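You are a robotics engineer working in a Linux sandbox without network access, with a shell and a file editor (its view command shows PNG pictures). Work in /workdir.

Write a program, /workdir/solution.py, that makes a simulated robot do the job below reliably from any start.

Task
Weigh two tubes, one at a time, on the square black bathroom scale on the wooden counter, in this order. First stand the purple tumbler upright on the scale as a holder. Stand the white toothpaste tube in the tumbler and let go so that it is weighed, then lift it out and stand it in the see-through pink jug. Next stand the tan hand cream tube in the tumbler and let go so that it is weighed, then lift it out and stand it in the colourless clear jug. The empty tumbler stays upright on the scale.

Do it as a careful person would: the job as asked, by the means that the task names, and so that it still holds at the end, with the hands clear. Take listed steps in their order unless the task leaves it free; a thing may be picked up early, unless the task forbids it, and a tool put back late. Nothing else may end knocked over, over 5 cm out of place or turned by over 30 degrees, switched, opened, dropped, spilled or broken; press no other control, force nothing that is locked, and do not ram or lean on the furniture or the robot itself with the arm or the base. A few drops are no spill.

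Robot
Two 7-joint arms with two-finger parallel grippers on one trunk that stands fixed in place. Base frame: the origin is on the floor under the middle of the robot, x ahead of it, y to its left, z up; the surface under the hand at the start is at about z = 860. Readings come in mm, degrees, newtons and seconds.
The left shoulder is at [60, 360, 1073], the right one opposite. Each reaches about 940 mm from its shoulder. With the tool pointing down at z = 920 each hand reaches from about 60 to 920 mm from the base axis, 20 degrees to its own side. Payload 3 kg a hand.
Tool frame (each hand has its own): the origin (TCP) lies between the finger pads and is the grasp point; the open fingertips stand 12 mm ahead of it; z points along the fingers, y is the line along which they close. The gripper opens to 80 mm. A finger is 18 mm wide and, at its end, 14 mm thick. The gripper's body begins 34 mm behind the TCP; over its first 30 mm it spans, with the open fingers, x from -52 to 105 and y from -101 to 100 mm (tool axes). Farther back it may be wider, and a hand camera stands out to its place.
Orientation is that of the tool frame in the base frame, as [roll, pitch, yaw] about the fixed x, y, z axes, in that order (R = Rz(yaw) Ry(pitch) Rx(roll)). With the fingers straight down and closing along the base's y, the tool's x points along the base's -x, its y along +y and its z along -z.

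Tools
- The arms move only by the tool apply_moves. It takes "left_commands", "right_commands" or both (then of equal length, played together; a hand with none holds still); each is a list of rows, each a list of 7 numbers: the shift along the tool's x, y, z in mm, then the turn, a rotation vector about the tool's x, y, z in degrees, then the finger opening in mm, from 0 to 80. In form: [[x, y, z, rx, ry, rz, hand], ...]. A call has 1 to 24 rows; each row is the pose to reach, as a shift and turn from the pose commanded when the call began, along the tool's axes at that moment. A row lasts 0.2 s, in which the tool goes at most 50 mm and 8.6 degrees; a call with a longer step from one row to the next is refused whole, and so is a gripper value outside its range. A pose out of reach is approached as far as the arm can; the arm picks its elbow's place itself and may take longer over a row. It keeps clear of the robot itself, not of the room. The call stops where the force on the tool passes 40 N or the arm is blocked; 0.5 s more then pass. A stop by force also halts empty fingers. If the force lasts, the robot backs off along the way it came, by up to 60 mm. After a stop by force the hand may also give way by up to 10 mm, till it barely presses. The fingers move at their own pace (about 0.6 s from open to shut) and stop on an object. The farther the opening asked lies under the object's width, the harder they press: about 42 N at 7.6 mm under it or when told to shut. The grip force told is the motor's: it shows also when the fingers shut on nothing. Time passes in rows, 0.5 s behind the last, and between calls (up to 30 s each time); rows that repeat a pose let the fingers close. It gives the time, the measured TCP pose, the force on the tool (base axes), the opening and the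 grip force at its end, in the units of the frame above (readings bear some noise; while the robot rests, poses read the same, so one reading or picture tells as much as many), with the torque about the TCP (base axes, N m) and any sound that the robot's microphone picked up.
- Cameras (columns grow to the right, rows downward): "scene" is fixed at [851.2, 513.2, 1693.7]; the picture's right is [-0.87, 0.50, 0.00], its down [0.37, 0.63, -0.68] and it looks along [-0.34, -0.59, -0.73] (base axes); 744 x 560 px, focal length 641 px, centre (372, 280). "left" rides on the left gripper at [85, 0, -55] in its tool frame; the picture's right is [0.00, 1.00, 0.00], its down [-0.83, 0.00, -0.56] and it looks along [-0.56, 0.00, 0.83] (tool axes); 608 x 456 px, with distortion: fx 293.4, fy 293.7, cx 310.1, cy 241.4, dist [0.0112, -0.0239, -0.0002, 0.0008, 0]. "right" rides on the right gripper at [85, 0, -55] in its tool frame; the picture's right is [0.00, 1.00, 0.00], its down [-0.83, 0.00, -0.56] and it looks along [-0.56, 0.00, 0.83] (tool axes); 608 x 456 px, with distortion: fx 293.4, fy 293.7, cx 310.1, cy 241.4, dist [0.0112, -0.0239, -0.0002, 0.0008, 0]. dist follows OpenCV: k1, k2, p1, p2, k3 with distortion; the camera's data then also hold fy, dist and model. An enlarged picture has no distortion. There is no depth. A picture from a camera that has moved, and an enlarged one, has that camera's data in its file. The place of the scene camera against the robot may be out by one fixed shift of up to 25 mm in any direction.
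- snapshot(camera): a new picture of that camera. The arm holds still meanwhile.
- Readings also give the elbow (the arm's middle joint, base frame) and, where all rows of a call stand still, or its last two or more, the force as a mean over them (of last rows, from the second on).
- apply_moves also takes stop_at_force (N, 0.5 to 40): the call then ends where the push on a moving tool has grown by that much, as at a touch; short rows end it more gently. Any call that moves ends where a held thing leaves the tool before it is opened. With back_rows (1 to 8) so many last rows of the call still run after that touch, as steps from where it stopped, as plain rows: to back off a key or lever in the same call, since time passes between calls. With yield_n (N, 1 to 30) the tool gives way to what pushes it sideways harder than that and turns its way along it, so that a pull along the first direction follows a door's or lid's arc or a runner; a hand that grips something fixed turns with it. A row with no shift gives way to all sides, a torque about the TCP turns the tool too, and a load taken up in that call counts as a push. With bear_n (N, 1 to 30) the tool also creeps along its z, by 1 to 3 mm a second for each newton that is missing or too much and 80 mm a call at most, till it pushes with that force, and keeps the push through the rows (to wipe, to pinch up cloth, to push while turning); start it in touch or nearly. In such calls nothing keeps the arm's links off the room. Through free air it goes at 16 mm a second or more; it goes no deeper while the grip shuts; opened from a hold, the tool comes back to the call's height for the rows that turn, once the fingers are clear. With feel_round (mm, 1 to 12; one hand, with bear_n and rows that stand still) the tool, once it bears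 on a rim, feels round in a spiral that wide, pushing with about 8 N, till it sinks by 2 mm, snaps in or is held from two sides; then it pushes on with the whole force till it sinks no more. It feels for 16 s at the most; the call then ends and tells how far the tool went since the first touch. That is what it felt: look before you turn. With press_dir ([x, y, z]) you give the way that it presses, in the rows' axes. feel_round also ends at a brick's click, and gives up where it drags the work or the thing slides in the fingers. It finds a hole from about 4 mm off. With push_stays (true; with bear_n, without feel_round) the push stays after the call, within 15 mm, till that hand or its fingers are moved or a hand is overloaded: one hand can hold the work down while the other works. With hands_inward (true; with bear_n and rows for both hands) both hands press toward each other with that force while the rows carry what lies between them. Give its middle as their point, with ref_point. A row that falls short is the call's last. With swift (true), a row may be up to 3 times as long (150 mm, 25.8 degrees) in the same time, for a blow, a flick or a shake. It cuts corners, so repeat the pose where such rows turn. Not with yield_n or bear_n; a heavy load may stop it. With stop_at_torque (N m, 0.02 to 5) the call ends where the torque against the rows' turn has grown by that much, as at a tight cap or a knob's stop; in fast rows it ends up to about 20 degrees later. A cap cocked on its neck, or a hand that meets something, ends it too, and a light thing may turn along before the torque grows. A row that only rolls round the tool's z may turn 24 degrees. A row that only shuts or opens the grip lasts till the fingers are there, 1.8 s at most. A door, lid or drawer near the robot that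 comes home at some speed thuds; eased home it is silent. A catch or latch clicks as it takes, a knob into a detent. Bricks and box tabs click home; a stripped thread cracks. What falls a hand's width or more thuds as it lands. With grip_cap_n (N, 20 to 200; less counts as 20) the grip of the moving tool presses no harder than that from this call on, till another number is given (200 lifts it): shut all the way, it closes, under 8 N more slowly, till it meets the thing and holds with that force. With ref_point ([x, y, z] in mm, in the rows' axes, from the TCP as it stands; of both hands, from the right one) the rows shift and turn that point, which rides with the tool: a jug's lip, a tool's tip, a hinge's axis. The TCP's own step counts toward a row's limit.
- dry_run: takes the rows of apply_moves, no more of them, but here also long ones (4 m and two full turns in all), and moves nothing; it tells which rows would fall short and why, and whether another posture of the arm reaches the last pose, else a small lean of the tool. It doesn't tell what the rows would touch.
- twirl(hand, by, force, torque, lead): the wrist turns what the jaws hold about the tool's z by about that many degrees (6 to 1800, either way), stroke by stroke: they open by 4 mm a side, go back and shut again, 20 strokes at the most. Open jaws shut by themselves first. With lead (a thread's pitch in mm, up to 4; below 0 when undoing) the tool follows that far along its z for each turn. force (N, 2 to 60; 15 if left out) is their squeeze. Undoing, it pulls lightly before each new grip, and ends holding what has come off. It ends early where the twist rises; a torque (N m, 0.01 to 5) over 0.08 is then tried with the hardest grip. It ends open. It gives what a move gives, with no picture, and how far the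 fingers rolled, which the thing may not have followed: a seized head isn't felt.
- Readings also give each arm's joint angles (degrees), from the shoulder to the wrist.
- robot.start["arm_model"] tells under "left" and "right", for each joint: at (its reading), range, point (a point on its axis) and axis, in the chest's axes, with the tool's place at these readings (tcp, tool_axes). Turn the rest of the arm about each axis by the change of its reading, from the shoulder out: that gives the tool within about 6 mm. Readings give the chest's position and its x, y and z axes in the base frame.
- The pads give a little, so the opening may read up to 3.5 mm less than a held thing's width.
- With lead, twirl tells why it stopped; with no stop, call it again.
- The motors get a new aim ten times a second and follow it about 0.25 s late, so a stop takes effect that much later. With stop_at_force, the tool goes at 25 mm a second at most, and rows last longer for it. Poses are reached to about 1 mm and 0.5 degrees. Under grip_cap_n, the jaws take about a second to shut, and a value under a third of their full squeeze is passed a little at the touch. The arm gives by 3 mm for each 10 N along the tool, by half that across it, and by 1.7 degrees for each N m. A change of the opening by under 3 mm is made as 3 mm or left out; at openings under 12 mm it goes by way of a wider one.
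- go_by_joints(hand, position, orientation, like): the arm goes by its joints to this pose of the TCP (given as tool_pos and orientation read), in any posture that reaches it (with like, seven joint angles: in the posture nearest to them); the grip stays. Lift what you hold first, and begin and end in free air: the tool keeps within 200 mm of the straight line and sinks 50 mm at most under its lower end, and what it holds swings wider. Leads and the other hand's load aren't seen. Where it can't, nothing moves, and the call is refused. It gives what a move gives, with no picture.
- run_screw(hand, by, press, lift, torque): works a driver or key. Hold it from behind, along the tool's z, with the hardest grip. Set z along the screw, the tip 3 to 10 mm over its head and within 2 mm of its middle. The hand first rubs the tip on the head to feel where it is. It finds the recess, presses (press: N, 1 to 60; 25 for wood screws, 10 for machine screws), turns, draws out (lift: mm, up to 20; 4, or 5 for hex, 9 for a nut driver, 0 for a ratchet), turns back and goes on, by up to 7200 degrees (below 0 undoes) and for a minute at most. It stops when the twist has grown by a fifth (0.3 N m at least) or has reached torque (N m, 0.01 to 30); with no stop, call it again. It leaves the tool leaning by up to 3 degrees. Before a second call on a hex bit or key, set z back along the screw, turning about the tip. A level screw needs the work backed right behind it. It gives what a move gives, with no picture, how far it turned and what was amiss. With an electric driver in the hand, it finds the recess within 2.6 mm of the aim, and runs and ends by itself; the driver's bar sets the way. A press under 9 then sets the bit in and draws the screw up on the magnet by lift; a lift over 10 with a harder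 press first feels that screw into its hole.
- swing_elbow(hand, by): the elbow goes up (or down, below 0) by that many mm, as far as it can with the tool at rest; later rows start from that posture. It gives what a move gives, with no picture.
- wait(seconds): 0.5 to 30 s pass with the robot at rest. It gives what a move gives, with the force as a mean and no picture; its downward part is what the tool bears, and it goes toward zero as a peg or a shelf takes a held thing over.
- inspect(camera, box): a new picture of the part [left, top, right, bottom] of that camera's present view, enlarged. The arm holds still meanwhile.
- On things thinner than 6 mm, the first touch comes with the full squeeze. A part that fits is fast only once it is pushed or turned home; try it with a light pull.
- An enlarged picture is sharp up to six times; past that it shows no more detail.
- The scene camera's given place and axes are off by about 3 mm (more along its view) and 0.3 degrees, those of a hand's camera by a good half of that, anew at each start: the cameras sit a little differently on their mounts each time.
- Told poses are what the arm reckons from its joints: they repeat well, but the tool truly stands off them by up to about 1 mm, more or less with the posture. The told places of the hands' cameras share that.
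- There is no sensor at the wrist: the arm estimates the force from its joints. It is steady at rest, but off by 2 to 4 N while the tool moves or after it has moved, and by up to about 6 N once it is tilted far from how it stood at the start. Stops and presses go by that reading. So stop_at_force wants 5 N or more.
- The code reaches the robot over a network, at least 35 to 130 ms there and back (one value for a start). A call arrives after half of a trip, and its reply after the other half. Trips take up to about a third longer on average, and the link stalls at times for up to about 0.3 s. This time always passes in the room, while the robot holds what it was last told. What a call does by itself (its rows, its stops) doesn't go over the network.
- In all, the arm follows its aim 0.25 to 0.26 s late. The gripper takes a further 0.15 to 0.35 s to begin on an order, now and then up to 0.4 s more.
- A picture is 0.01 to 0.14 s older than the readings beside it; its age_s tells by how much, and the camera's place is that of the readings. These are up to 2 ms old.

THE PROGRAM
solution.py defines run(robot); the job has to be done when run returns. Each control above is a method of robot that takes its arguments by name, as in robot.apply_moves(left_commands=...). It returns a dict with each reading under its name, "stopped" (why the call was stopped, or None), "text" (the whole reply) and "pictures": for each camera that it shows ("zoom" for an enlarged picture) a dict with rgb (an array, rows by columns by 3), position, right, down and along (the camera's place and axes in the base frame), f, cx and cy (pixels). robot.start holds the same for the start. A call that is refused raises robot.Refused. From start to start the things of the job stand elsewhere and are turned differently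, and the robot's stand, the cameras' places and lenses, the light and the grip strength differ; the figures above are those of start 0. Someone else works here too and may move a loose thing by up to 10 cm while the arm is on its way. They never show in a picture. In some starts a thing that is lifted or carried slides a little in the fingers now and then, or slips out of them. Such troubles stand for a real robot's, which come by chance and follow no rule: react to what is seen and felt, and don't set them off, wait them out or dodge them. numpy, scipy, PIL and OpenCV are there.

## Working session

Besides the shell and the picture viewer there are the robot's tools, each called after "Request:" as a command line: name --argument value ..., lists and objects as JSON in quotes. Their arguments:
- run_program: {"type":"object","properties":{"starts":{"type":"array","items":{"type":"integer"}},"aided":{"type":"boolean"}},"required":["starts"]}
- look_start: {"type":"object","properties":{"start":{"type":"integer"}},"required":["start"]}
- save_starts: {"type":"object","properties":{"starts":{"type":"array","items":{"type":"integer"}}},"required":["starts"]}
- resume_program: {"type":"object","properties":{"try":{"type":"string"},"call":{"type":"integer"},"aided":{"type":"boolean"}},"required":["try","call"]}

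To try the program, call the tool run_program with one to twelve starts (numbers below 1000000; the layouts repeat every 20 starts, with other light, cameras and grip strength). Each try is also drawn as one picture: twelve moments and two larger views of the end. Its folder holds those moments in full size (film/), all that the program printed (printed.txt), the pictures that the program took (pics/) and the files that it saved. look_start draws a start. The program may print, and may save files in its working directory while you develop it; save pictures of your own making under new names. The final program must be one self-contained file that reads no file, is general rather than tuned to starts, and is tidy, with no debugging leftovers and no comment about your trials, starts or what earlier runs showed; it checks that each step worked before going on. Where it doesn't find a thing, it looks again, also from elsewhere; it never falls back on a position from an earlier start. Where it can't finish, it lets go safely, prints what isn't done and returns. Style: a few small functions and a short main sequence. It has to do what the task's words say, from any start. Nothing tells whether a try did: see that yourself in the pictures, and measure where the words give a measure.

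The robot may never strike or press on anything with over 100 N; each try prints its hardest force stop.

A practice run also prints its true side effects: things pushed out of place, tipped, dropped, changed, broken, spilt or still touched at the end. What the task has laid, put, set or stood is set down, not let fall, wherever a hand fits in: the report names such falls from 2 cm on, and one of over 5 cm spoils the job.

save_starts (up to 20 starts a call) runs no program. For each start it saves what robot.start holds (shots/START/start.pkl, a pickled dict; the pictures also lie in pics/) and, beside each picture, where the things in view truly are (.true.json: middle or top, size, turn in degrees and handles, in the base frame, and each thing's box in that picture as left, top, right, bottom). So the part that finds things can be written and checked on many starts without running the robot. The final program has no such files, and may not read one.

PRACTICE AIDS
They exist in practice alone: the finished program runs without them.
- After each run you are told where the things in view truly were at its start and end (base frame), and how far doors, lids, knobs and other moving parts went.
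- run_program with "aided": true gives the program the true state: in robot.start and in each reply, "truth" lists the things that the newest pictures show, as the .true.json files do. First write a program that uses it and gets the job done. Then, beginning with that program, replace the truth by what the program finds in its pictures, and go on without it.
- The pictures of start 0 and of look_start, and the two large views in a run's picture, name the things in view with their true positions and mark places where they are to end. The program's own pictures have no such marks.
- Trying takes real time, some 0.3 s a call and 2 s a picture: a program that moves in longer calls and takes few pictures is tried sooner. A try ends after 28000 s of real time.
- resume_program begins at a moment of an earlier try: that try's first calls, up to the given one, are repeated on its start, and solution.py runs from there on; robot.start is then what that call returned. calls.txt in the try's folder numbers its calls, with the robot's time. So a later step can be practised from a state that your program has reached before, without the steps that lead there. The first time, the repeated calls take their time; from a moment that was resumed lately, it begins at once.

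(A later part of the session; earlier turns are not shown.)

View /workdir/view/a.png

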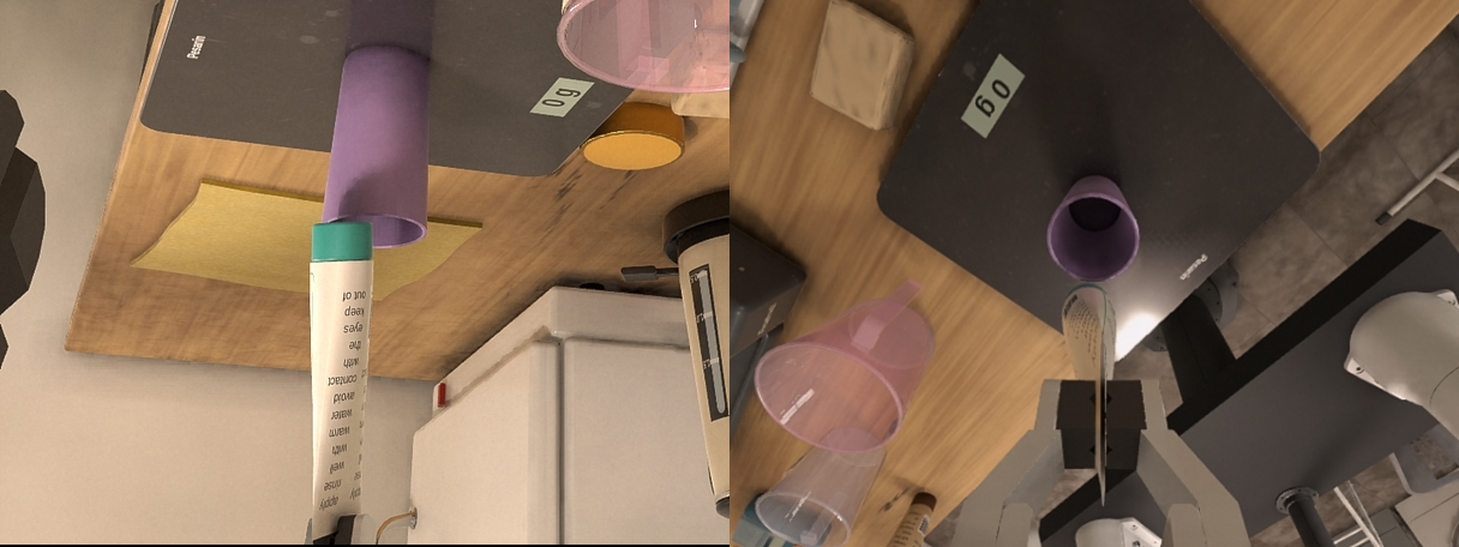

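```bash
cd /workdir/runs; f(){ cut -c1-165 017_start$1/out.txt | sed 's/stopped in row//; s/the force on the tool changed by as mu[a-z]*/force/; s/array//g; s/ tilt 0.0\/0//; s/ [0-9]*s$//'| grep -v "see \(clear\|pink\) jug n6\|see tumbler n6"; }; echo 214; f 214 | awk '/DROP/{c++} c>=1' | grep -v "see \(hand cream\|toothpaste\) n3[0-9][0-9][0-9][0-9]" | head -62
```

```text
214
 186.6 DROP 10 14
 194.9 ## Looking again: the toothpaste slipped from the fingers.
 218.8    see toothpaste n36 v36+4 fix q-0.50 err -18.7 -223.7 90.0 yaw -32 tilt 0.0/96 true [628  19 873]
 218.8    see toothpaste n1728 v36+4 free q0.27 err 91.8 195.6 62.1 yaw -71 tilt 21.2/96 true [628  19 873]
 218.8    see toothpaste n145032 v36+4 free q0.61 err 1.0 4.0 0.5 yaw -2 tilt 97.7/96 true [628  19 873]
 218.8 plan toothpaste -> upright on the counter ('right', ([618.,  18., 877.]), ([146.,  44.,   0.]))
 257.0 ## Looking again: the right arm cannot reach that far.
 281.8    see toothpaste n36 v40+4 fix q-0.55 err -18.3 -223.6 90.0 yaw 33 tilt 0.0/96 true [628  19 873]
 281.8    see toothpaste n1728 v40+4 free q0.27 err 88.4 199.8 63.6 yaw -73 tilt 27.8/96 true [628  19 873]
 281.8    see toothpaste n145032 v40+4 free q0.63 err 0.7 3.9 1.4 yaw -1 tilt 96.8/96 true [628  19 873]
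 281.8 plan toothpaste -> upright on the counter ('right', ([618.,  18., 877.]), ([147.,  44.,   0.]))
 320.0 ## Looking again: the right arm cannot reach that far.
 344.6    see toothpaste n36 v44+4 fix q-0.52 err -18.4 -224.0 90.0 yaw -42 tilt 0.0/96 true [628  19 873]
 344.6    see toothpaste n1728 v44+4 free q0.26 err 76.5 217.1 59.6 yaw 54 tilt 35.0/96 true [628  19 873]
 344.6    see toothpaste n145224 v44+4 free q0.64 err 0.6 3.7 1.4 yaw -0 tilt 96.8/96 true [628  19 873]
 344.6 plan toothpaste -> upright on the counter ('right', ([618.,  18., 877.]), ([148.,  44.,   0.]))
 382.7    see toothpaste n81 v48+2  q0.66 err -0.4 1.5 1.4 yaw 0 tilt 96.8/96 true [628  19 873]
 384.6    see toothpaste n81 v50+2  q0.70 err -0.8 1.4 1.4 yaw 0 tilt 96.8/96 true [628  19 873]
 390.9 picked toothpaste gap 39.8 err 4.9 -2.0 1.8 yaw 2 tilt 96.8/95 true [618  13 873]
 390.9 aim toothpaste -> upright on the counter [569. -27. 942.] [ 19. -53.  -0.] gap 39.8
 401.8    see toothpaste n1 v52+2 free q0.71 err 5.9 2.4 0.8 yaw -1 tilt 4.3/4 true [572 -25 965]
 401.8 aim toothpaste -> upright on the counter [564. -20. 937.] [-36. -50.  -6.] gap 39.4
 407.2    see toothpaste n1 v54+2 free q0.78 err 6.9 -4.7 0.2 yaw -3 tilt 0.6/1 true [567 -22 959]
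 407.2 aim toothpaste -> upright on the counter [562. -19. 937.] [-36. -51.  -6.] gap 39.4
 413.0    stop  13 (right hand): force [562.7, -18.5, 936.8]
 413.0 lower True -0.1 gap 39.4 [860.0, 1010.0]
 416.7    see toothpaste n486 v56+2  q0.60 err 2.8 -2.0 0.0 yaw 6 true [566 -21 935]
 429.3    by joints right [15.8, -36.2, -33.5, 125.1, -1.1, 83.9, -82.7]
 429.3 plan toothpaste -> pink jug ('left', ([569., -23., 996.]), ([-139.,   24.,    0.]))
 437.4    see toothpaste n486 v58+2  q0.31 err 0.0 -1.2 0.0 yaw 3 true [566 -21 935]
 439.3    see toothpaste n486 v60+2  q0.30 err 2.0 4.1 0.0 yaw 8 true [566 -21 935]
 440.8    see toothpaste n486 v62+2  q0.35 err 0.7 -0.9 0.0 yaw 3 true [566 -21 935]
 442.4    see toothpaste n486 v64+2  q0.30 err 2.3 4.2 0.0 yaw 8 true [566 -21 935]
 447.4 picked toothpaste gap 9.0 err 2.5 3.4 0.4 yaw 5 tilt 0.5/1 true [565 -20 935]
 447.4 aim toothpaste -> pink jug [ 733.   75. 1000.] [-157.   24.    0.] gap 9.0
 451.7    see toothpaste n1 v66+2 free q0.42 err 4.4 -0.5 4.3 yaw -11 tilt 3.8/2 true [ 729   73 1073]
 451.7    see pink jug n1369 v66+2  q0.37 err 1.4 -0.8 0.0 true [729  73 917]
 451.7 aim toothpaste -> pink jug [728.  74. 996.] [-158.   27.   -2.] gap 9.0
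 461.9    stop  10 (left hand): force [728.4, 73.6, 1001.2]
 461.9 lower True 5.5 gap 8.8 [863.0, 1017.0]
 465.1    see toothpaste n486 v68+2  q0.23 err 0.5 -0.9 0.0 yaw 3 tilt 0.0/1 true [731  76 939]
 471.9 plan hand cream -> tumbler ('right', ([561., 175., 979.]), ([ 54., -16.,  -0.]))
 479.8    see hand cream n486 v70+2  q0.36 err 2.0 0.4 0.5 yaw -2 true [559 173 922]
 481.7    see hand cream n486 v72+2  q0.37 err 1.2 0.5 0.5 yaw -2 true [559 173 922]
 486.7 picked hand cream gap 7.9 err 1.8 -0.2 -0.8 yaw -3 tilt 0.2/1 true [559 173 923]
 486.7 aim hand cream -> tumbler [ 610. -205. 1007.] [129. -16.   0.] gap 7.9
 493.7    see hand cream n1 v74+2 free q1.05 err 1.3 2.9 0.4 yaw -4 tilt 1.7/1 true [ 610 -207 1076]
 493.7    see tumbler n1369 v74+2  q0.51 err 2.7 -1.5 0.0 true [ 607 -207  936]
 493.7 aim hand cream -> tumbler [ 607. -211. 1006.] [130. -16.  -2.] gap 7.9
 503.6    stop  13 (right hand): force [607.3, -211.0, 1006.6]
 503.6 lower True 0.5 gap 7.9 [888.0, 1013.0]
 506.6    see tumbler n81 v76+2  q0.48 err 2.5 -1.5 0.0 true [ 608 -208  936]
 506.6    see hand cream n1 v76+2 fix q0.37 err 0.7 2.5 -0.5 yaw -4 true [ 609 -211  951]
 516.2    by joints right [15.8, -36.4, -33.5, 125.3, -1.1, 83.7, -82.6]
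 516.2 plan hand cream -> clear jug ('left', ([ 610., -208., 1007.]), ([-52., -32.,   0.]))
 522.7    see tumbler n81 v78+2  q0.51 err 2.1 1.3 0.0 true [ 608 -208  936]
 522.7    see hand cream n1 v78+2 fix q0.82 err 0.7 2.5 -0.5 yaw -4 true [ 609 -211  951]
 524.6    see tumbler n81 v80+2  q0.54 err 1.5 2.1 0.0 true [ 608 -208  936]
 524.6    see hand cream n1 v80+2 fix q1.20 err 0.7 2.5 -0.5 yaw -4 true [ 609 -211  951]
 529.5 picked hand cream gap 8.1 err -0.4 1.4 -0.3 yaw -5 tilt 0.1/1 true [ 610 -210  951]
 529.5 aim hand cream -> clear jug [716. 229. 983.] [-53. -32.   0.] gap 8.1
 529.5 DROP 11 15
```

```bash
cd /workdir/runs; f(){ cut -c1-165 017_start$1/out.txt | sed 's/stopped in row//; s/the force on the tool changed by as mu[a-z]*/force/; s/array//g; s/ tilt 0.0\/0//; s/ [0-9]*s$//'| grep -v "see \(clear\|pink\) jug n6\|see tumbler n6\|see hand cream n3"; }; echo 216; f 216 | awk '/DROP/{c++} c>=2' | grep -v "n36 \|n1728\|n3[0-9][0-9][0-9][0-9]" | head -50; echo 213;  f 213 | awk '/hand cream slipped/{c++} c>=1' | head -10; f 213 | grep -B2 "hand cream slipped"; echo 210; f 210 | grep -B3 "toothpaste slipped"
```

```text
216
 574.1 DROP 7 11
 581.4 ## Looking again: the toothpaste slipped from the fingers.
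 604.8    see toothpaste n145104 v86+4 free q0.13 err 192.8 -474.2 853.8 yaw 25 tilt 98.0/96 true [310 -11  12]
 652.4    see toothpaste n145104 v86+8 free q0.16 err 196.7 -533.3 850.2 yaw 24 tilt 97.7/96 true [310 -11  12]
 694.9    see toothpaste n145104 v86+12 free q0.11 err 193.6 -523.8 856.6 yaw 25 tilt 97.9/96 true [310 -11  12]
 694.9 ## Looking again: I cannot see the toothpaste.
 742.6    see toothpaste n145056 v98+4 free q0.15 err 193.2 -476.8 853.5 yaw 25 tilt 97.8/96 true [310 -11  12]
 789.7    see toothpaste n145056 v98+8 free q0.13 err 193.5 -523.9 854.8 yaw 25 tilt 97.5/96 true [310 -11  12]
 832.1    see toothpaste n145056 v98+12 free q0.12 err 195.0 -530.8 852.9 yaw 25 tilt 97.8/96 true [310 -11  12]
 832.1 plan toothpaste -> pink jug ('left', ([760., 127., 997.]), ([-68., -19.,  19.]))
 869.0    see toothpaste n486 v110+2  q0.09 err 465.1 150.4 927.7 yaw -31 tilt 21.1/96 true [310 -11  12]
 869.0 ## Looking again: the toothpaste is not where it was.
 878.4    by joints left [10.4, -34.6, -29.8, 125.3, 1.8, 83.5, -85.2]
 896.4    see toothpaste n145104 v112+4 free q0.14 err 195.4 -478.4 846.9 yaw 25 tilt 97.4/96 true [310 -11  12]
 943.5    see toothpaste n145104 v112+8 free q0.14 err 196.0 -539.4 847.3 yaw 25 tilt 97.6/96 true [310 -11  12]
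 986.0    see toothpaste n145104 v112+12 free q0.10 err 194.3 -524.2 856.9 yaw 25 tilt 97.5/96 true [310 -11  12]
 986.0 plan toothpaste -> pink jug ('left', ([755., 144., 999.]), ([-86., -26.,   3.]))
1023.1    see toothpaste n486 v124+2  q0.11 err 449.7 182.3 926.5 yaw -0 tilt 6.8/96 true [310 -11  12]
1023.1 ## Looking again: the toothpaste is not where it was.
1047.7    see toothpaste n145056 v126+4 free q0.11 err 190.7 -479.0 856.2 yaw 26 tilt 97.7/96 true [310 -11  12]
1095.7    see toothpaste n145056 v126+8 free q0.13 err 191.4 -524.0 857.1 yaw 26 tilt 97.8/96 true [310 -11  12]
1138.0    see toothpaste n145056 v126+12 free q0.11 err 192.4 -525.1 857.5 yaw 26 tilt 97.2/96 true [310 -11  12]
1138.0 plan toothpaste -> pink jug ('left', ([763., 117., 995.]), ([-61.,  -6.,  19.]))
1175.3    see toothpaste n486 v138+2  q0.11 err 474.8 192.7 928.1 yaw -55 tilt 25.8/96 true [310 -11  12]
1175.3 ## Looking again: the toothpaste is not where it was.
1199.5    see toothpaste n145008 v140+4 free q0.08 err 477.1 -245.9 885.8 yaw 46 tilt 103.2/96 true [310 -11  12]
1246.7    see toothpaste n145008 v140+8 free q0.14 err 191.6 -522.9 857.7 yaw 26 tilt 97.3/96 true [310 -11  12]
1291.4    see toothpaste n145008 v140+12 free q0.12 err 140.8 -503.0 861.6 yaw -63 tilt 97.9/96 true [310 -11  12]
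1291.4 plan toothpaste -> pink jug ('left', ([762., 125., 996.]), ([-61.,  -1.,  15.]))
1329.1    see toothpaste n486 v152+2  q0.05 err 455.7 172.2 926.9 yaw -85 tilt 21.0/96 true [310 -11  12]
1329.1 ## Looking again: the toothpaste is not where it was.
1355.2    see toothpaste n145104 v154+4 free q0.12 err 193.0 -478.3 855.9 yaw 26 tilt 97.8/96 true [310 -11  12]
1402.3    see toothpaste n145104 v154+8 free q0.12 err 190.9 -521.1 856.6 yaw 26 tilt 97.8/96 true [310 -11  12]
1444.8    see toothpaste n145104 v154+12 free q0.11 err 192.9 -524.5 858.5 yaw 25 tilt 98.3/96 true [310 -11  12]
1444.8 plan toothpaste -> pink jug None
1444.8 plan toothpaste -> upright on the counter None
1444.8 ## Looking again: there is no way to grip the toothpaste.
1493.0    see toothpaste n145272 v166+4 free q0.09 err 476.7 -247.2 885.6 yaw 46 tilt 103.1/96 true [310 -11  12]
1540.3    see toothpaste n145272 v166+8 free q0.16 err 198.4 -538.7 843.7 yaw 25 tilt 98.1/96 true [310 -11  12]
1582.6    see toothpaste n145272 v166+12 free q0.12 err 198.4 -537.3 846.8 yaw 25 tilt 99.0/96 true [310 -11  12]
1582.6 plan toothpaste -> pink jug ('left', ([763., 116., 996.]), ([-63., -17.,  17.]))
1619.9    see toothpaste n486 v178+2  q0.11 err 460.6 146.5 927.2 yaw -26 tilt 21.0/96 true [310 -11  12]
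1619.9 ## Looking again: the toothpaste is not where it was.
1643.2    see toothpaste n145032 v180+4 free q0.07 err 478.6 -247.3 884.9 yaw 46 tilt 103.0/96 true [310 -11  12]
1690.5    see toothpaste n145032 v180+8 free q0.12 err 191.9 -525.0 856.9 yaw 26 tilt 97.7/96 true [310 -11  12]
1734.4    see toothpaste n145032 v180+12 free q0.12 err 199.2 -538.4 841.9 yaw 25 tilt 97.8/96 true [310 -11  12]
1734.4 plan toothpaste -> pink jug ('left', ([761., 120., 998.]), ([-62., -17.,  17.]))
1771.6    see toothpaste n486 v192+2  q0.09 err 460.0 146.7 928.9 yaw -26 tilt 21.2/96 true [310 -11  12]
1771.6 ## Looking again: the toothpaste is not where it was.
1795.8    see toothpaste n145104 v194+4 free q0.08 err 475.1 -247.4 887.2 yaw 47 tilt 103.9/96 true [310 -11  12]
213
 440.4 ## Looking again: the hand cream slipped from the fingers.
 463.1    see hand cream n1728 v74+4 free q0.04 err 38.0 192.7 51.4 yaw 89 tilt 42.0/97 true [730  51 873]
 463.1    see hand cream n146376 v74+4 free q0.33 err 2.1 0.5 -1.1 yaw 2 tilt 94.9/97 true [730  51 873]
 463.1    see toothpaste n36978 v74+4  q0.46 err 3.3 0.1 0.0 yaw 2 true [798  15 939]
 510.1    see hand cream n1728 v74+8 free q0.13 err 26.4 188.0 30.4 yaw -43 tilt 41.8/97 true [730  51 873]
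 510.1    see hand cream n146376 v74+8 free q0.32 err 1.3 2.9 -0.3 yaw -0 tilt 98.1/97 true [730  51 873]
 552.3    see hand cream n1728 v74+12 free q0.13 err 30.5 182.5 26.4 yaw -42 tilt 40.5/97 true [730  51 873]
 552.3    see hand cream n146376 v74+12 free q0.31 err 0.8 3.1 0.6 yaw 0 tilt 98.2/97 true [730  51 873]
 552.3 plan hand cream -> upright on the counter None
 552.3 plan hand cream -> flat on the counter None
 433.1 aim hand cream -> clear jug [775. 239. 983.] [-48. -32.   0.] gap 8.3
 433.1 DROP 12 15
 440.4 ## Looking again: the hand cream slipped from the fingers.
210
 182.8 picked toothpaste gap 9.0 err -1.1 -0.0 -0.4 yaw -1 tilt 0.4/0 true [ 584 -232  963]
 182.8 aim toothpaste -> pink jug [ 753.  -39. 1000.] [187.  24.   0.] gap 9.0
 182.8 DROP 14 18
 191.5 ## Looking again: the toothpaste slipped from the fingers.
```

```bash
cd /workdir; ls; wc -l src/*; cat src/a_head.py src/b_see.py
```

```text
build.sh
dev
old
pics
runs
shots
solution.py
src
src_v1
src_v2
start0
view
   94 src/a_head.py
  213 src/b_see.py
  162 src/c_arm.py
  388 src/d_job.py
  857 total
"""Weigh two tubes in a tumbler on the bathroom scale and stand each in its jug.

Lengths are in mm, angles in degrees, poses are 4 x 4 matrices or stacks of
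them. A thing is found by matching its outline and colours to the hand cameras'
pictures. It is looked at again before it is gripped and after it is let go.
"""
from contextlib import suppress

import cv2
import numpy as np
from numpy.linalg import inv, norm
from scipy.ndimage import maximum_filter1d
from scipy.spatial.transform import Rotation

COUNTER = 860.0
SCALE_HALF_SIDE, SCALE_HEIGHT = 150.0, 24.0
VESSEL_FLOOR = 4.0
X, Y, Z = np.eye(3)
RANDOM = np.random.default_rng(0)

# Bounds on (brightness, red over blue, magenta), in logarithms against the wood.
COLOURS = {
    "black": ((-2.0, -0.65, 0.03), (-0.3, -0.33, 0.22)),
    "purple": ((-2.0, -0.9, 0.36), (0.8, -0.35, 1.2)),
    "pink": ((-0.6, -0.6, 0.23), (0.9, -0.1, 0.45)),
    "clear": ((-0.6, -0.65, 0.11), (0.9, -0.15, 0.24)),
    "white": ((-0.5, -0.65, 0.0), (1.2, -0.22, 0.17)),
    "teal": ((-2.0, -2.0, -2.0), (0.5, -0.35, -0.1)),
    "tan": ((-0.8, -0.3, -0.02), (0.7, 0.25, 0.12)),
    "brown": ((-2.0, 0.0, 0.0), (-0.45, 0.7, 0.25)),
}


class Setback(Exception):
    """A step did not work out."""


# ---------------------------------------------------------------- geometry

def grid(*ranges):
    return np.stack(np.meshgrid(*ranges, indexing="ij"), -1).reshape(-1, len(ranges)).astype(float)


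def unit(vectors):
    return vectors / (norm(vectors, axis=-1, keepdims=True) + 1e-9)


def shift(offsets):
    poses = np.tile(np.eye(4), np.shape(offsets)[:-1] + (1, 1))
    poses[..., :3, 3] = offsets
    return poses


def lift(height):
    return shift(np.multiply.outer(height, Z))


def turn(axis, degrees=1):
    vectors = np.multiply.outer(degrees, axis)
    poses = shift(0 * vectors)
    poses[..., :3, :3] = Rotation.from_rotvec(vectors, degrees=True).as_matrix()
    return poses


def chain(*stacks):
    """Every product of one pose from each stack."""
    poses = np.eye(4)[None]
    for stack in stacks:
        poses = (poses[:, None] @ stack.reshape(-1, 4, 4)).reshape(-1, 4, 4)
    return poses


def place(poses):
    return poses[..., :3, 3]


def carry(poses, points):
    return points @ poses[..., :3, :3].swapaxes(-1, -2) + poses[..., None, :3, 3]


def about(point, motions):
    return shift(point) @ motions @ shift(-point)


def tilt(pose):
    return np.degrees(np.arccos(np.clip(pose[2, 2], -1, 1)))


def apart(poses, other):
    """The distance and the angle between poses."""
    cosine = ((poses[..., :3, :3] * other[..., :3, :3]).sum((-1, -2)) - 1) / 2
    return norm(place(poses) - place(other), axis=-1), np.degrees(np.arccos(np.clip(cosine, -1, 1)))


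# ---------------------------------------------------------------- seeing

# How far a fit may shift and turn a thing in one step.
FIXED, LEVEL, FREE = (0,) * 6, (1.5, 1.5, 0, 0, 0, 4), (1, 1, 1, 1.2, 1.2, 3)


class Thing:
    """A solid of elliptic sections (height, half width, half depth); a tube has a cap colour."""

    sure = 0.33  # the quality of a match that is beyond doubt

    def __init__(self, name, sections, colour, cap=None):
        self.name, self.colour, self.cap = name, colour, cap
        self.sections = np.array(sections, float)
        self.height, self.radius = self.sections[-1, :2]
        self.box = [Z * self.height / 2, (self.radius, self.radius, self.height / 2)]
        self.pose = None
        self.skin, self.normals, _ = map(np.array, zip(*map(self.ring, np.linspace(0.03, 0.97, 16) * self.height)))
        ends = [(0, -Z), (self.height, Z)] + [(self.sections[1, 0], -Z)] * bool(cap)
        self.rims = np.concatenate([[*self.ring(level), np.tile(side, (40, 1))] for level, side in ends], 1)[:, ::2]
        self.mouth = self.ring(self.height)[0]
        self.hull = self.solid = np.vstack([self.rims[0], self.mouth, *self.skin[1:-1:2, ::2]])

    def size(self, level):
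        return np.array([np.interp(level, self.sections[:, 0], self.sections[:, k]) for k in (1, 2)])

    def ring(self, level):
        """Points, outward normals and tangents round the section at this height."""
        angles = np.linspace(0, 2 * np.pi, 40, endpoint=False)
        circle = np.column_stack([np.cos(angles), np.sin(angles)])
        below, here, above = (np.column_stack([circle * self.size(z), [z] * 40]) for z in level + np.arange(-1, 2))
        tangents = unit(np.roll(here, -1, 0) - np.roll(here, 1, 0))
        return here, unit(np.cross(tangents, above - below)), tangents

    def outline(self, eyes):
        """Outline points seen from each eye, their outward directions, and which of them exist."""
        facing = np.tensordot(eyes, self.normals, (1, 2)) > (self.skin * self.normals).sum(-1)
        flips = np.concatenate([facing & ~np.roll(facing, way, 2) for way in (1, -1)], 1)
        level, side = np.arange(flips.shape[1]) % len(self.skin), flips.argmax(2)
        rim, normals, tangents, ends = self.rims
        sight = eyes[:, None] - rim
        rim_shows = ((sight * normals).sum(-1) > 0) != ((sight * ends).sum(-1) > 0)
        outward = unit(np.cross(tangents, sight))
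        outward *= np.sign((outward * (normals + ends)).sum(-1, keepdims=True))
        return (np.concatenate([self.skin[level, side], np.broadcast_to(rim, sight.shape)], 1),
                np.concatenate([self.normals[level, side], outward], 1),
                np.concatenate([flips.any(2), rim_shows], 1))

    def points(self):
        return carry(self.pose, self.solid)

    def middle(self):
        return place(self.pose @ lift(self.height / 2))

    def fallen(self):
        return tilt(self.pose) > 55

    def lying(self):
        """The pose in which it lies on its side, its middle over the origin."""
        level, _, depth = self.sections[-1] - self.sections[-2]
        pose = turn(X, 90 - np.degrees(np.arctan2(depth, level))) @ shift(-Z * self.height / 2)
        return shift(-Z * carry(pose, self.hull)[:, 2].min()) @ pose


class Jug(Thing):
    """A see-through vessel with a handle along its x axis."""

    sure = 0.26

    def __init__(self, name, sections, colour):
        super().__init__(name, sections, colour)
        self.handle = Thing("handle", [(0, 8, 8), (75, 8, 8)], colour)
        self.handle.pose = shift([self.radius + 26, 0, 25]) @ turn(Y, 6)
        self.solid = np.vstack([self.hull, self.handle.points()[::4], grid([self.radius + 15], [-8, 8], [100])])

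    def find_handle(self, views):
        poses = self.pose @ turn(Z, range(0, 360, 4))
        self.pose = poses[evidence(self.handle, poses @ self.handle.pose, views, 3)[0].argmax()]


class View:
    """One picture, undistorted and split into colour layers."""

    def __init__(self, picture, hands=(), wood=None):
        self.camera = np.eye(4)
        self.camera[:3, :3] = [picture[k] for k in ("right", "down", "along")]
        self.camera = self.camera @ shift(-np.array(picture["position"]))
        self.focal = np.array([picture["f"], picture.get("fy", picture["f"])])
        self.centre = np.array([picture["cx"], picture["cy"]]) - 0.5
        lens = np.array([[self.focal[0], 0, self.centre[0]], [0, self.focal[1], self.centre[1]], Z])
        rgb = cv2.undistort(np.float32(picture["rgb"]), lens, np.array(picture.get("dist", [0.0] * 5)))
        mix = np.float32([[1 / 3, 1, 1], [1 / 3, 0, -2], [1 / 3, -1, 1]])
        colour = np.log(cv2.GaussianBlur(rgb, (0, 0), 0.7) + 14) @ mix
        if wood is None:
            wood = np.median(colour[(abs(colour - (5, 0.85, -0.15)) < (1, 0.35, 0.15)).all(-1)], 0)
        self.colour, self.wood, self.hands, self.layers = colour - wood, wood, hands, {}
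        self.cover([])

    def layer(self, name, blur):
        """The weighted colours ("edges") or the likeness to a named colour, blurred."""
        if (name, blur) not in self.layers:
            if name == "edges":
                image = self.colour * np.float32([0.35, 1, 1])
            else:
                low, high = np.float32(COLOURS[name])
                beyond = np.maximum(np.maximum(low - self.colour, self.colour - high), 0)
                image = np.exp(-((beyond / np.float32([0.2, 0.06, 0.04])) ** 2).sum(-1))
            self.layers[name, blur] = cv2.GaussianBlur(image, (0, 0), blur) if blur else image
        return self.layers[name, blur]

    def pixels(self, seen):
        return np.float32(seen[..., :2] / np.maximum(seen[..., 2:], 1) * self.focal + self.centre)

    def read(self, image, seen):
        return cv2.remap(image, self.pixels(seen), None, cv2.INTER_LINEAR)

    def shows(self, seen):
        return (seen[..., 2] > 20) & (self.read(self.depth, seen) > seen[..., 2])

    def shape(self, points):
        """The pixels within the outline of these points."""
        hull = cv2.convexHull(np.int32(self.pixels(carry(self.camera, points)).clip(-2e3, 2e3)))
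        return cv2.fillConvexPoly(np.zeros(self.colour.shape[:2], np.uint8), hull, 1) > 0

    def cover(self, things):
        """Note what the hands and these things hide, and what is foreign in the tumbler's mouth."""
        self.depth = np.full(self.colour.shape[:2], 1e4, np.float32)
        self.foreign = np.zeros_like(self.depth)
        for points, thing in [(carry(t.pose, t.hull), t) for t in things] + [(part, None) for part in self.hands]:
            near, mask = carry(self.camera, points)[:, 2].min(), self.shape(points)
            if thing and not thing.cap and (inv(self.camera @ thing.pose))[2, 3] > thing.height:
                mouth = self.shape(carry(thing.pose, thing.mouth * (0.9, 0.9, 1)))
                mask &= ~mouth
                if thing.colour == "purple":
                    self.foreign = mouth * (1.9 - 2 * self.layer("purple", 0))
            if near > 20:
                self.depth[mask & (self.depth > near)] = near


def match(thing, poses, view, reach):
    """For each pose, the evidence for it in a view, and the share of the outline that shows."""
    poses = np.float32(view.camera @ poses)
    eyes = -(place(poses)[:, None] @ poses[:, :3, :3])[:, 0]
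    pixel = np.median(norm(eyes, axis=1)) / view.focal[0]
    reach = max(reach, 1.3 * pixel, pixel * view.focal[0] / 200)
    blur = int(min(0.5 * reach / pixel, 6))
    points, outward, exists = thing.outline(eyes)
    inside, outside = (carry(poses, np.float32(points + way * reach * outward)) for way in (-1, 1))
    edges = view.layer("edges", blur)
    contrast = norm(view.read(edges, inside) - view.read(edges, outside), axis=-1)
    own = np.max([view.read(view.layer(c, blur), inside) for c in (thing.colour, thing.cap) if c], 0)
    shown = exists & view.shows(inside) & view.shows(outside)
    count = exists.sum(1) + 1
    evidence = (shown * (contrast / (contrast + 0.1) * (0.3 + 0.7 * own) - 0.3)).sum(1) / count
    for colour, levels in ((thing.colour, slice(3, None, 2)), (thing.cap, slice(0, 2))):
        if colour:
            points, normals = (v[levels, ::4].reshape(-1, 3) for v in (thing.skin, thing.normals))
            seen = carry(poses, np.float32(points))
            weight = np.maximum((unit(eyes[:, None] - points) * normals).sum(-1) - 0.15, 0) * view.shows(seen)
            likeness = view.read(view.layer(colour, blur), seen) + 2 * view.read(view.foreign, seen)
            evidence += 0.25 * (weight * (likeness - 0.6)).sum(1) / (weight.sum(1) + 0.03 * len(points))
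    return evidence, shown.sum(1) / count


def evidence(thing, poses, views, reach):
    """The matches summed over the views, of which the nearer ones count for more."""
    weights = np.array([norm(carry(view.camera, place(poses)).mean(0)) for view in views]) ** -0.5
    batches = np.array_split(poses, len(poses) // 2000 + 1)
    matches = np.concatenate([[match(thing, batch, view, reach) for view in views] for batch in batches], -1)
    return np.tensordot(weights / weights.mean(), matches, 1)


def refine(thing, pose, views, freedom):
    """Improve a pose by ever smaller shifts and turns, tipping it only for a clear gain."""
    axis, spread = pose[:3, 2], np.multiply(freedom, [1] * 5 + [bool(thing.cap) or tilt(pose) > 30])
    for reach in np.geomspace(4, 1, 2 * np.count_nonzero(freedom)):
        steps = RANDOM.normal(size=(150, 6)) * spread * reach * np.linspace(0, 1, 150)[:, None]
        middle = place(pose @ shift(Z * thing.height / 2))
        poses = shift(steps[:, :3]) @ about(middle, turn(steps[:, 3:])) @ pose
        tipped = np.degrees(norm(poses[:, :3, 2] - axis, axis=1))
        pose = poses[(evidence(thing, poses, views, reach)[0] - 0.015 * tipped).argmax()]
    return pose


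def search(thing, guesses, views, freedom, tries=6):
    """The best pose near any of the guesses, and its quality: near 0 for a chance match."""
    scores, found = evidence(thing, guesses, views, 5)[0], []
    while len(found) < tries and np.isfinite(scores.max()):
        best = guesses[scores.argmax()]
        distance, angle = apart(guesses, best)
        scores[(distance < 20) & (angle < 40)] = -np.inf
        found.append(refine(thing, best, views, freedom))
    total, shown = evidence(thing, np.array(found), views, 1.5)
    moved = 0 if thing.pose is None else apart(np.array(found), thing.pose)[0].clip(0, 60)
    best = (total - moved / 1000).argmax()
    return found[best], total[best] / max(shown[best], 0.3 * len(views))


def find_scale(views):
    """The pose of the square that is black inside its edges and not outside, or None."""
    edges = carry(turn(Z, [0, 90, 180, 270]), grid([SCALE_HALF_SIDE], np.linspace(-120, 120, 9), [0]))
    squares = chain(shift(grid(range(450, 850, 8), range(-550, 550, 8), [COUNTER + SCALE_HEIGHT])),
                    turn(Z, range(-45, 45, 5)))
    scores = np.zeros(len(squares))
    for view in views:
        for part in np.array_split(np.arange(len(squares)), 10):
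            inside, outside = (carry(view.camera @ squares[part], edges.reshape(-1, 3) * k) for k in (0.94, 1.08))
            black = view.layer("black", 2)
            gain = view.read(black, inside) - view.read(black, outside)
            scores[part] += (gain * view.shows(inside) * view.shows(outside)).mean(1)
    return squares[scores.argmax()] if scores.max() > 0.7 else None
```

```bash
cd /workdir; cat src/c_arm.py
```

```text
# ---------------------------------------------------------------- moving

DOWN = turn(Y, 180)
GENTLE_GRIP, HIGH = 20, COUNTER + 240
# Posts of the left hand (x, y, z, yaw, lean); those of the right hand mirror them.
PARKED = (430, 500, 1230, -70, 18)
LOOKOUTS = ((430, 140, 1170, 0, 10), (610, 60, 1220, 0, -15), (600, 340, 1200, -30, -10))


def hand_boxes(opening):
    """Boxes (middle, half size) round the fingers, the gripper, its camera and the wrist."""
    side = opening / 2
    return np.array([[(0, side + 7, 0), (9, 7, 12)], [(0, -side - 7, 0), (9, 7, 12)],
                     [(0, side + 13, -24), (11, 13, 12)], [(0, -side - 13, -24), (11, 13, 12)],
                     [(0, 0, -47), (17, 101, 13)], [(0, 0, -85), (30, 101, 26)], [(-41, 0, -71), (11, 17, 22)],
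                     [(93, 0, -71), (17, 20, 18)], [(55, 0, -92), (28, 12, 12)], [(0, 0, -190), (60, 60, 80)]])


def corners(boxes):
    return boxes[:, :1] + boxes[:, 1:] * grid([-1, 1], [-1, 1], [-1, 1])


def clearance(poses, boxes, points):
    """For each pose of the boxes, how far the nearest of the points lies outside them."""
    local = carry(np.float32(inv(poses)), np.float32(points)).transpose(2, 0, 1).copy()
    boxes = np.float32(boxes)[..., None, None]
    return np.min([(abs(local - middle) - half).max(0).min(1) for middle, half in boxes], 0)


class Arm:
    """One arm with its gripper and camera."""

    def __init__(self, robot, side):
        self.robot, self.side = robot, side
        self.sign = 1 if side == "left" else -1
        self.shoulder = np.array([60, 360 * self.sign, 1073])
        self.opening, self.held, self.grip, self.rest = 80, None, None, None
        self.note(robot.start)
        self.lens, self.wood = View(robot.start["pictures"][side], wood=0), None
        self.mount = self.lens.camera @ self.pose

    def note(self, reply):
        position, orientation, joints, self.gap = (
            reply[f"{self.side}_{name}"] for name in ("tool_pos", "orientation", "joint angles", "opening"))
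        self.posture = {"position": position, "orientation": orientation, "like": joints}
        self.pose = shift(position) @ turn(Rotation.from_euler("xyz", orientation, degrees=True).as_rotvec(True))

    def angles(self, poses):
        """Yaw, pitch and roll from fingers down, and how far the yaw is from the wrist's middle."""
        angles = Rotation.from_matrix((poses @ DOWN)[..., :3, :3]).as_euler("ZYX", degrees=True)
        out = place(poses) - self.shoulder
        middle = np.degrees(np.arctan2(out[..., 1], out[..., 0])) - 45 * self.sign
        twist = (angles[..., 0] - middle + 180) % 360 - 180
        angles[..., 0] = middle + twist
        return angles, abs(twist)

    def strain(self, poses):
        """A cost that grows toward the ends of the arm's reach and of the wrist's turn."""
        along = poses[:, :3, 2]
        back = self.shoulder - place(poses) + 210 * along
        across = unit(back - along * (back * along).sum(1, keepdims=True))
        slack = np.minimum(702 - norm(back - 88 * across, axis=1), 2 * (160 - self.angles(poses)[1]))
        return np.where(slack > 0, np.maximum(80 - slack, 0) ** 2 / 200, np.inf)

    def path(self, goals, step, degrees):
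        """Poses from here through the goals, the wrist turning within its range."""
        stops = [np.append(place(pose), self.angles(pose)[0]) for pose in (self.pose, *goals)]
        rows = []
        for start, end in zip(stops, stops[1:]):
            count = int(max(norm((end - start)[:3]) / step, abs(end - start)[3:].sum() / degrees)) + 1
            rows.extend(np.linspace(start, end, count + 1)[1:])
        rows = np.array(rows)
        return shift(rows[:, :3]) @ turn(Rotation.from_euler("ZYX", rows[:, 3:], degrees=True).as_rotvec(True)) @ DOWN

    def commands(self, poses):
        steps = inv(self.pose) @ poses
        turns = Rotation.from_matrix(steps[:, :3, :3]).as_rotvec(degrees=True)
        rows = np.column_stack([place(steps), turns, [self.opening] * len(steps)])
        return {self.side + "_commands": rows.tolist()}

    def reaches(self, *goals):
        try:
            return "short" not in self.robot.dry_run(**self.commands(self.path(goals, 400, 60)))["text"]
        except self.robot.Refused:
            return False

    def send(self, poses, **options):
        reply = self.robot.apply_moves(**self.commands(poses), **options)
        self.note(reply)
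        if self.held and (self.gap < 1.5 or "left the tool" in (reply["stopped"] or "")):
            thing, self.held = self.held, None
            thing.pose = None
            raise Setback(f"the {thing.name} slipped from the fingers")
        return not reply["stopped"]

    def feel(self, *goals, step=30, **options):
        """Go through the goals; tell whether the way was free."""
        poses = self.path(goals, step, 6)
        for part in np.array_split(poses, (len(poses) + 23) // 24):
            if not self.send(part, **options):
                return False
            if np.any(np.array(apart(self.pose, part[-1])) > (12, 3)):
                raise Setback(f"the {self.side} arm cannot reach that far")
        return True

    def move(self, *goals, **options):
        if not self.feel(*goals, **options):
            raise Setback(f"the {self.side} hand met something")

    def jaws(self, opening):
        self.opening = opening
        self.send(np.array([self.pose] * 2), grip_cap_n=GENTLE_GRIP)

    def lower(self, goal):
        """Go down till the held thing bears; tell whether that was at about the goal's height."""
        if self.feel(lift(14) @ goal, step=6, stop_at_force=8):
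            self.feel(lift(-10) @ goal, step=1.5, stop_at_force=5)
        return self.pose[2, 3] - goal[2, 3] < 18

    def let_go(self):
        thing, self.held = self.held, None
        self.jaws(opening_for(thing, self.grip))
        self.move(lift(thing.points()[:, 2].max() + 60 - self.pose[2, 3]) @ self.pose, step=15)

    def parts(self):
        return [carry(self.pose, box) for box in corners(hand_boxes(self.gap))]

    def look(self, hands, target=None):
        """A view from the hand's camera, enlarged round the target if that is far off and in sight."""
        if target is not None:
            seen = carry(self.mount @ inv(self.pose), target[None])[0]
            middle, size = self.lens.pixels(seen), np.array(self.lens.depth.shape[::-1])
            if seen[2] > 300 and np.all((middle > 0) & (middle < size)):
                half = size * 100 / seen[2]
                box = np.int32([*np.maximum(middle - half, 0), *np.minimum(middle + half, size)])
                reply = self.robot.inspect(camera=self.side, box=box.tolist())
                return View(reply["pictures"]["zoom"], hands, self.wood)
        view = View(self.robot.snapshot(camera=self.side)["pictures"][self.side], hands, self.wood)
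        self.wood = view.wood
        return view

    def go_to(self, post):
        """Go to a post, high over everything."""
        x, y, z, yaw, lean = post
        goal = shift([x, y * self.sign, z]) @ turn(Z, yaw * self.sign) @ turn(Y, 180 - lean)
        if self.pose[2, 3] < HIGH:
            with suppress(Setback):
                self.move(lift(HIGH + 10 - self.pose[2, 3]) @ self.pose, step=40)
        if apart(self.pose, goal)[0] > 5:
            self.move(goal, step=40)

    def park(self):
        """Go out of the way, and unwind the joints into the posture that they first had there."""
        with suppress(Setback):
            self.go_to(PARKED)
        self.rest = self.rest or self.posture
        if self.pose[2, 3] > HIGH and abs(np.subtract(self.posture["like"], self.rest["like"])).max() > 30:
            with suppress(self.robot.Refused):
                self.note(self.robot.go_by_joints(hand=self.side, **self.rest))
        self.go_to(PARKED)
```

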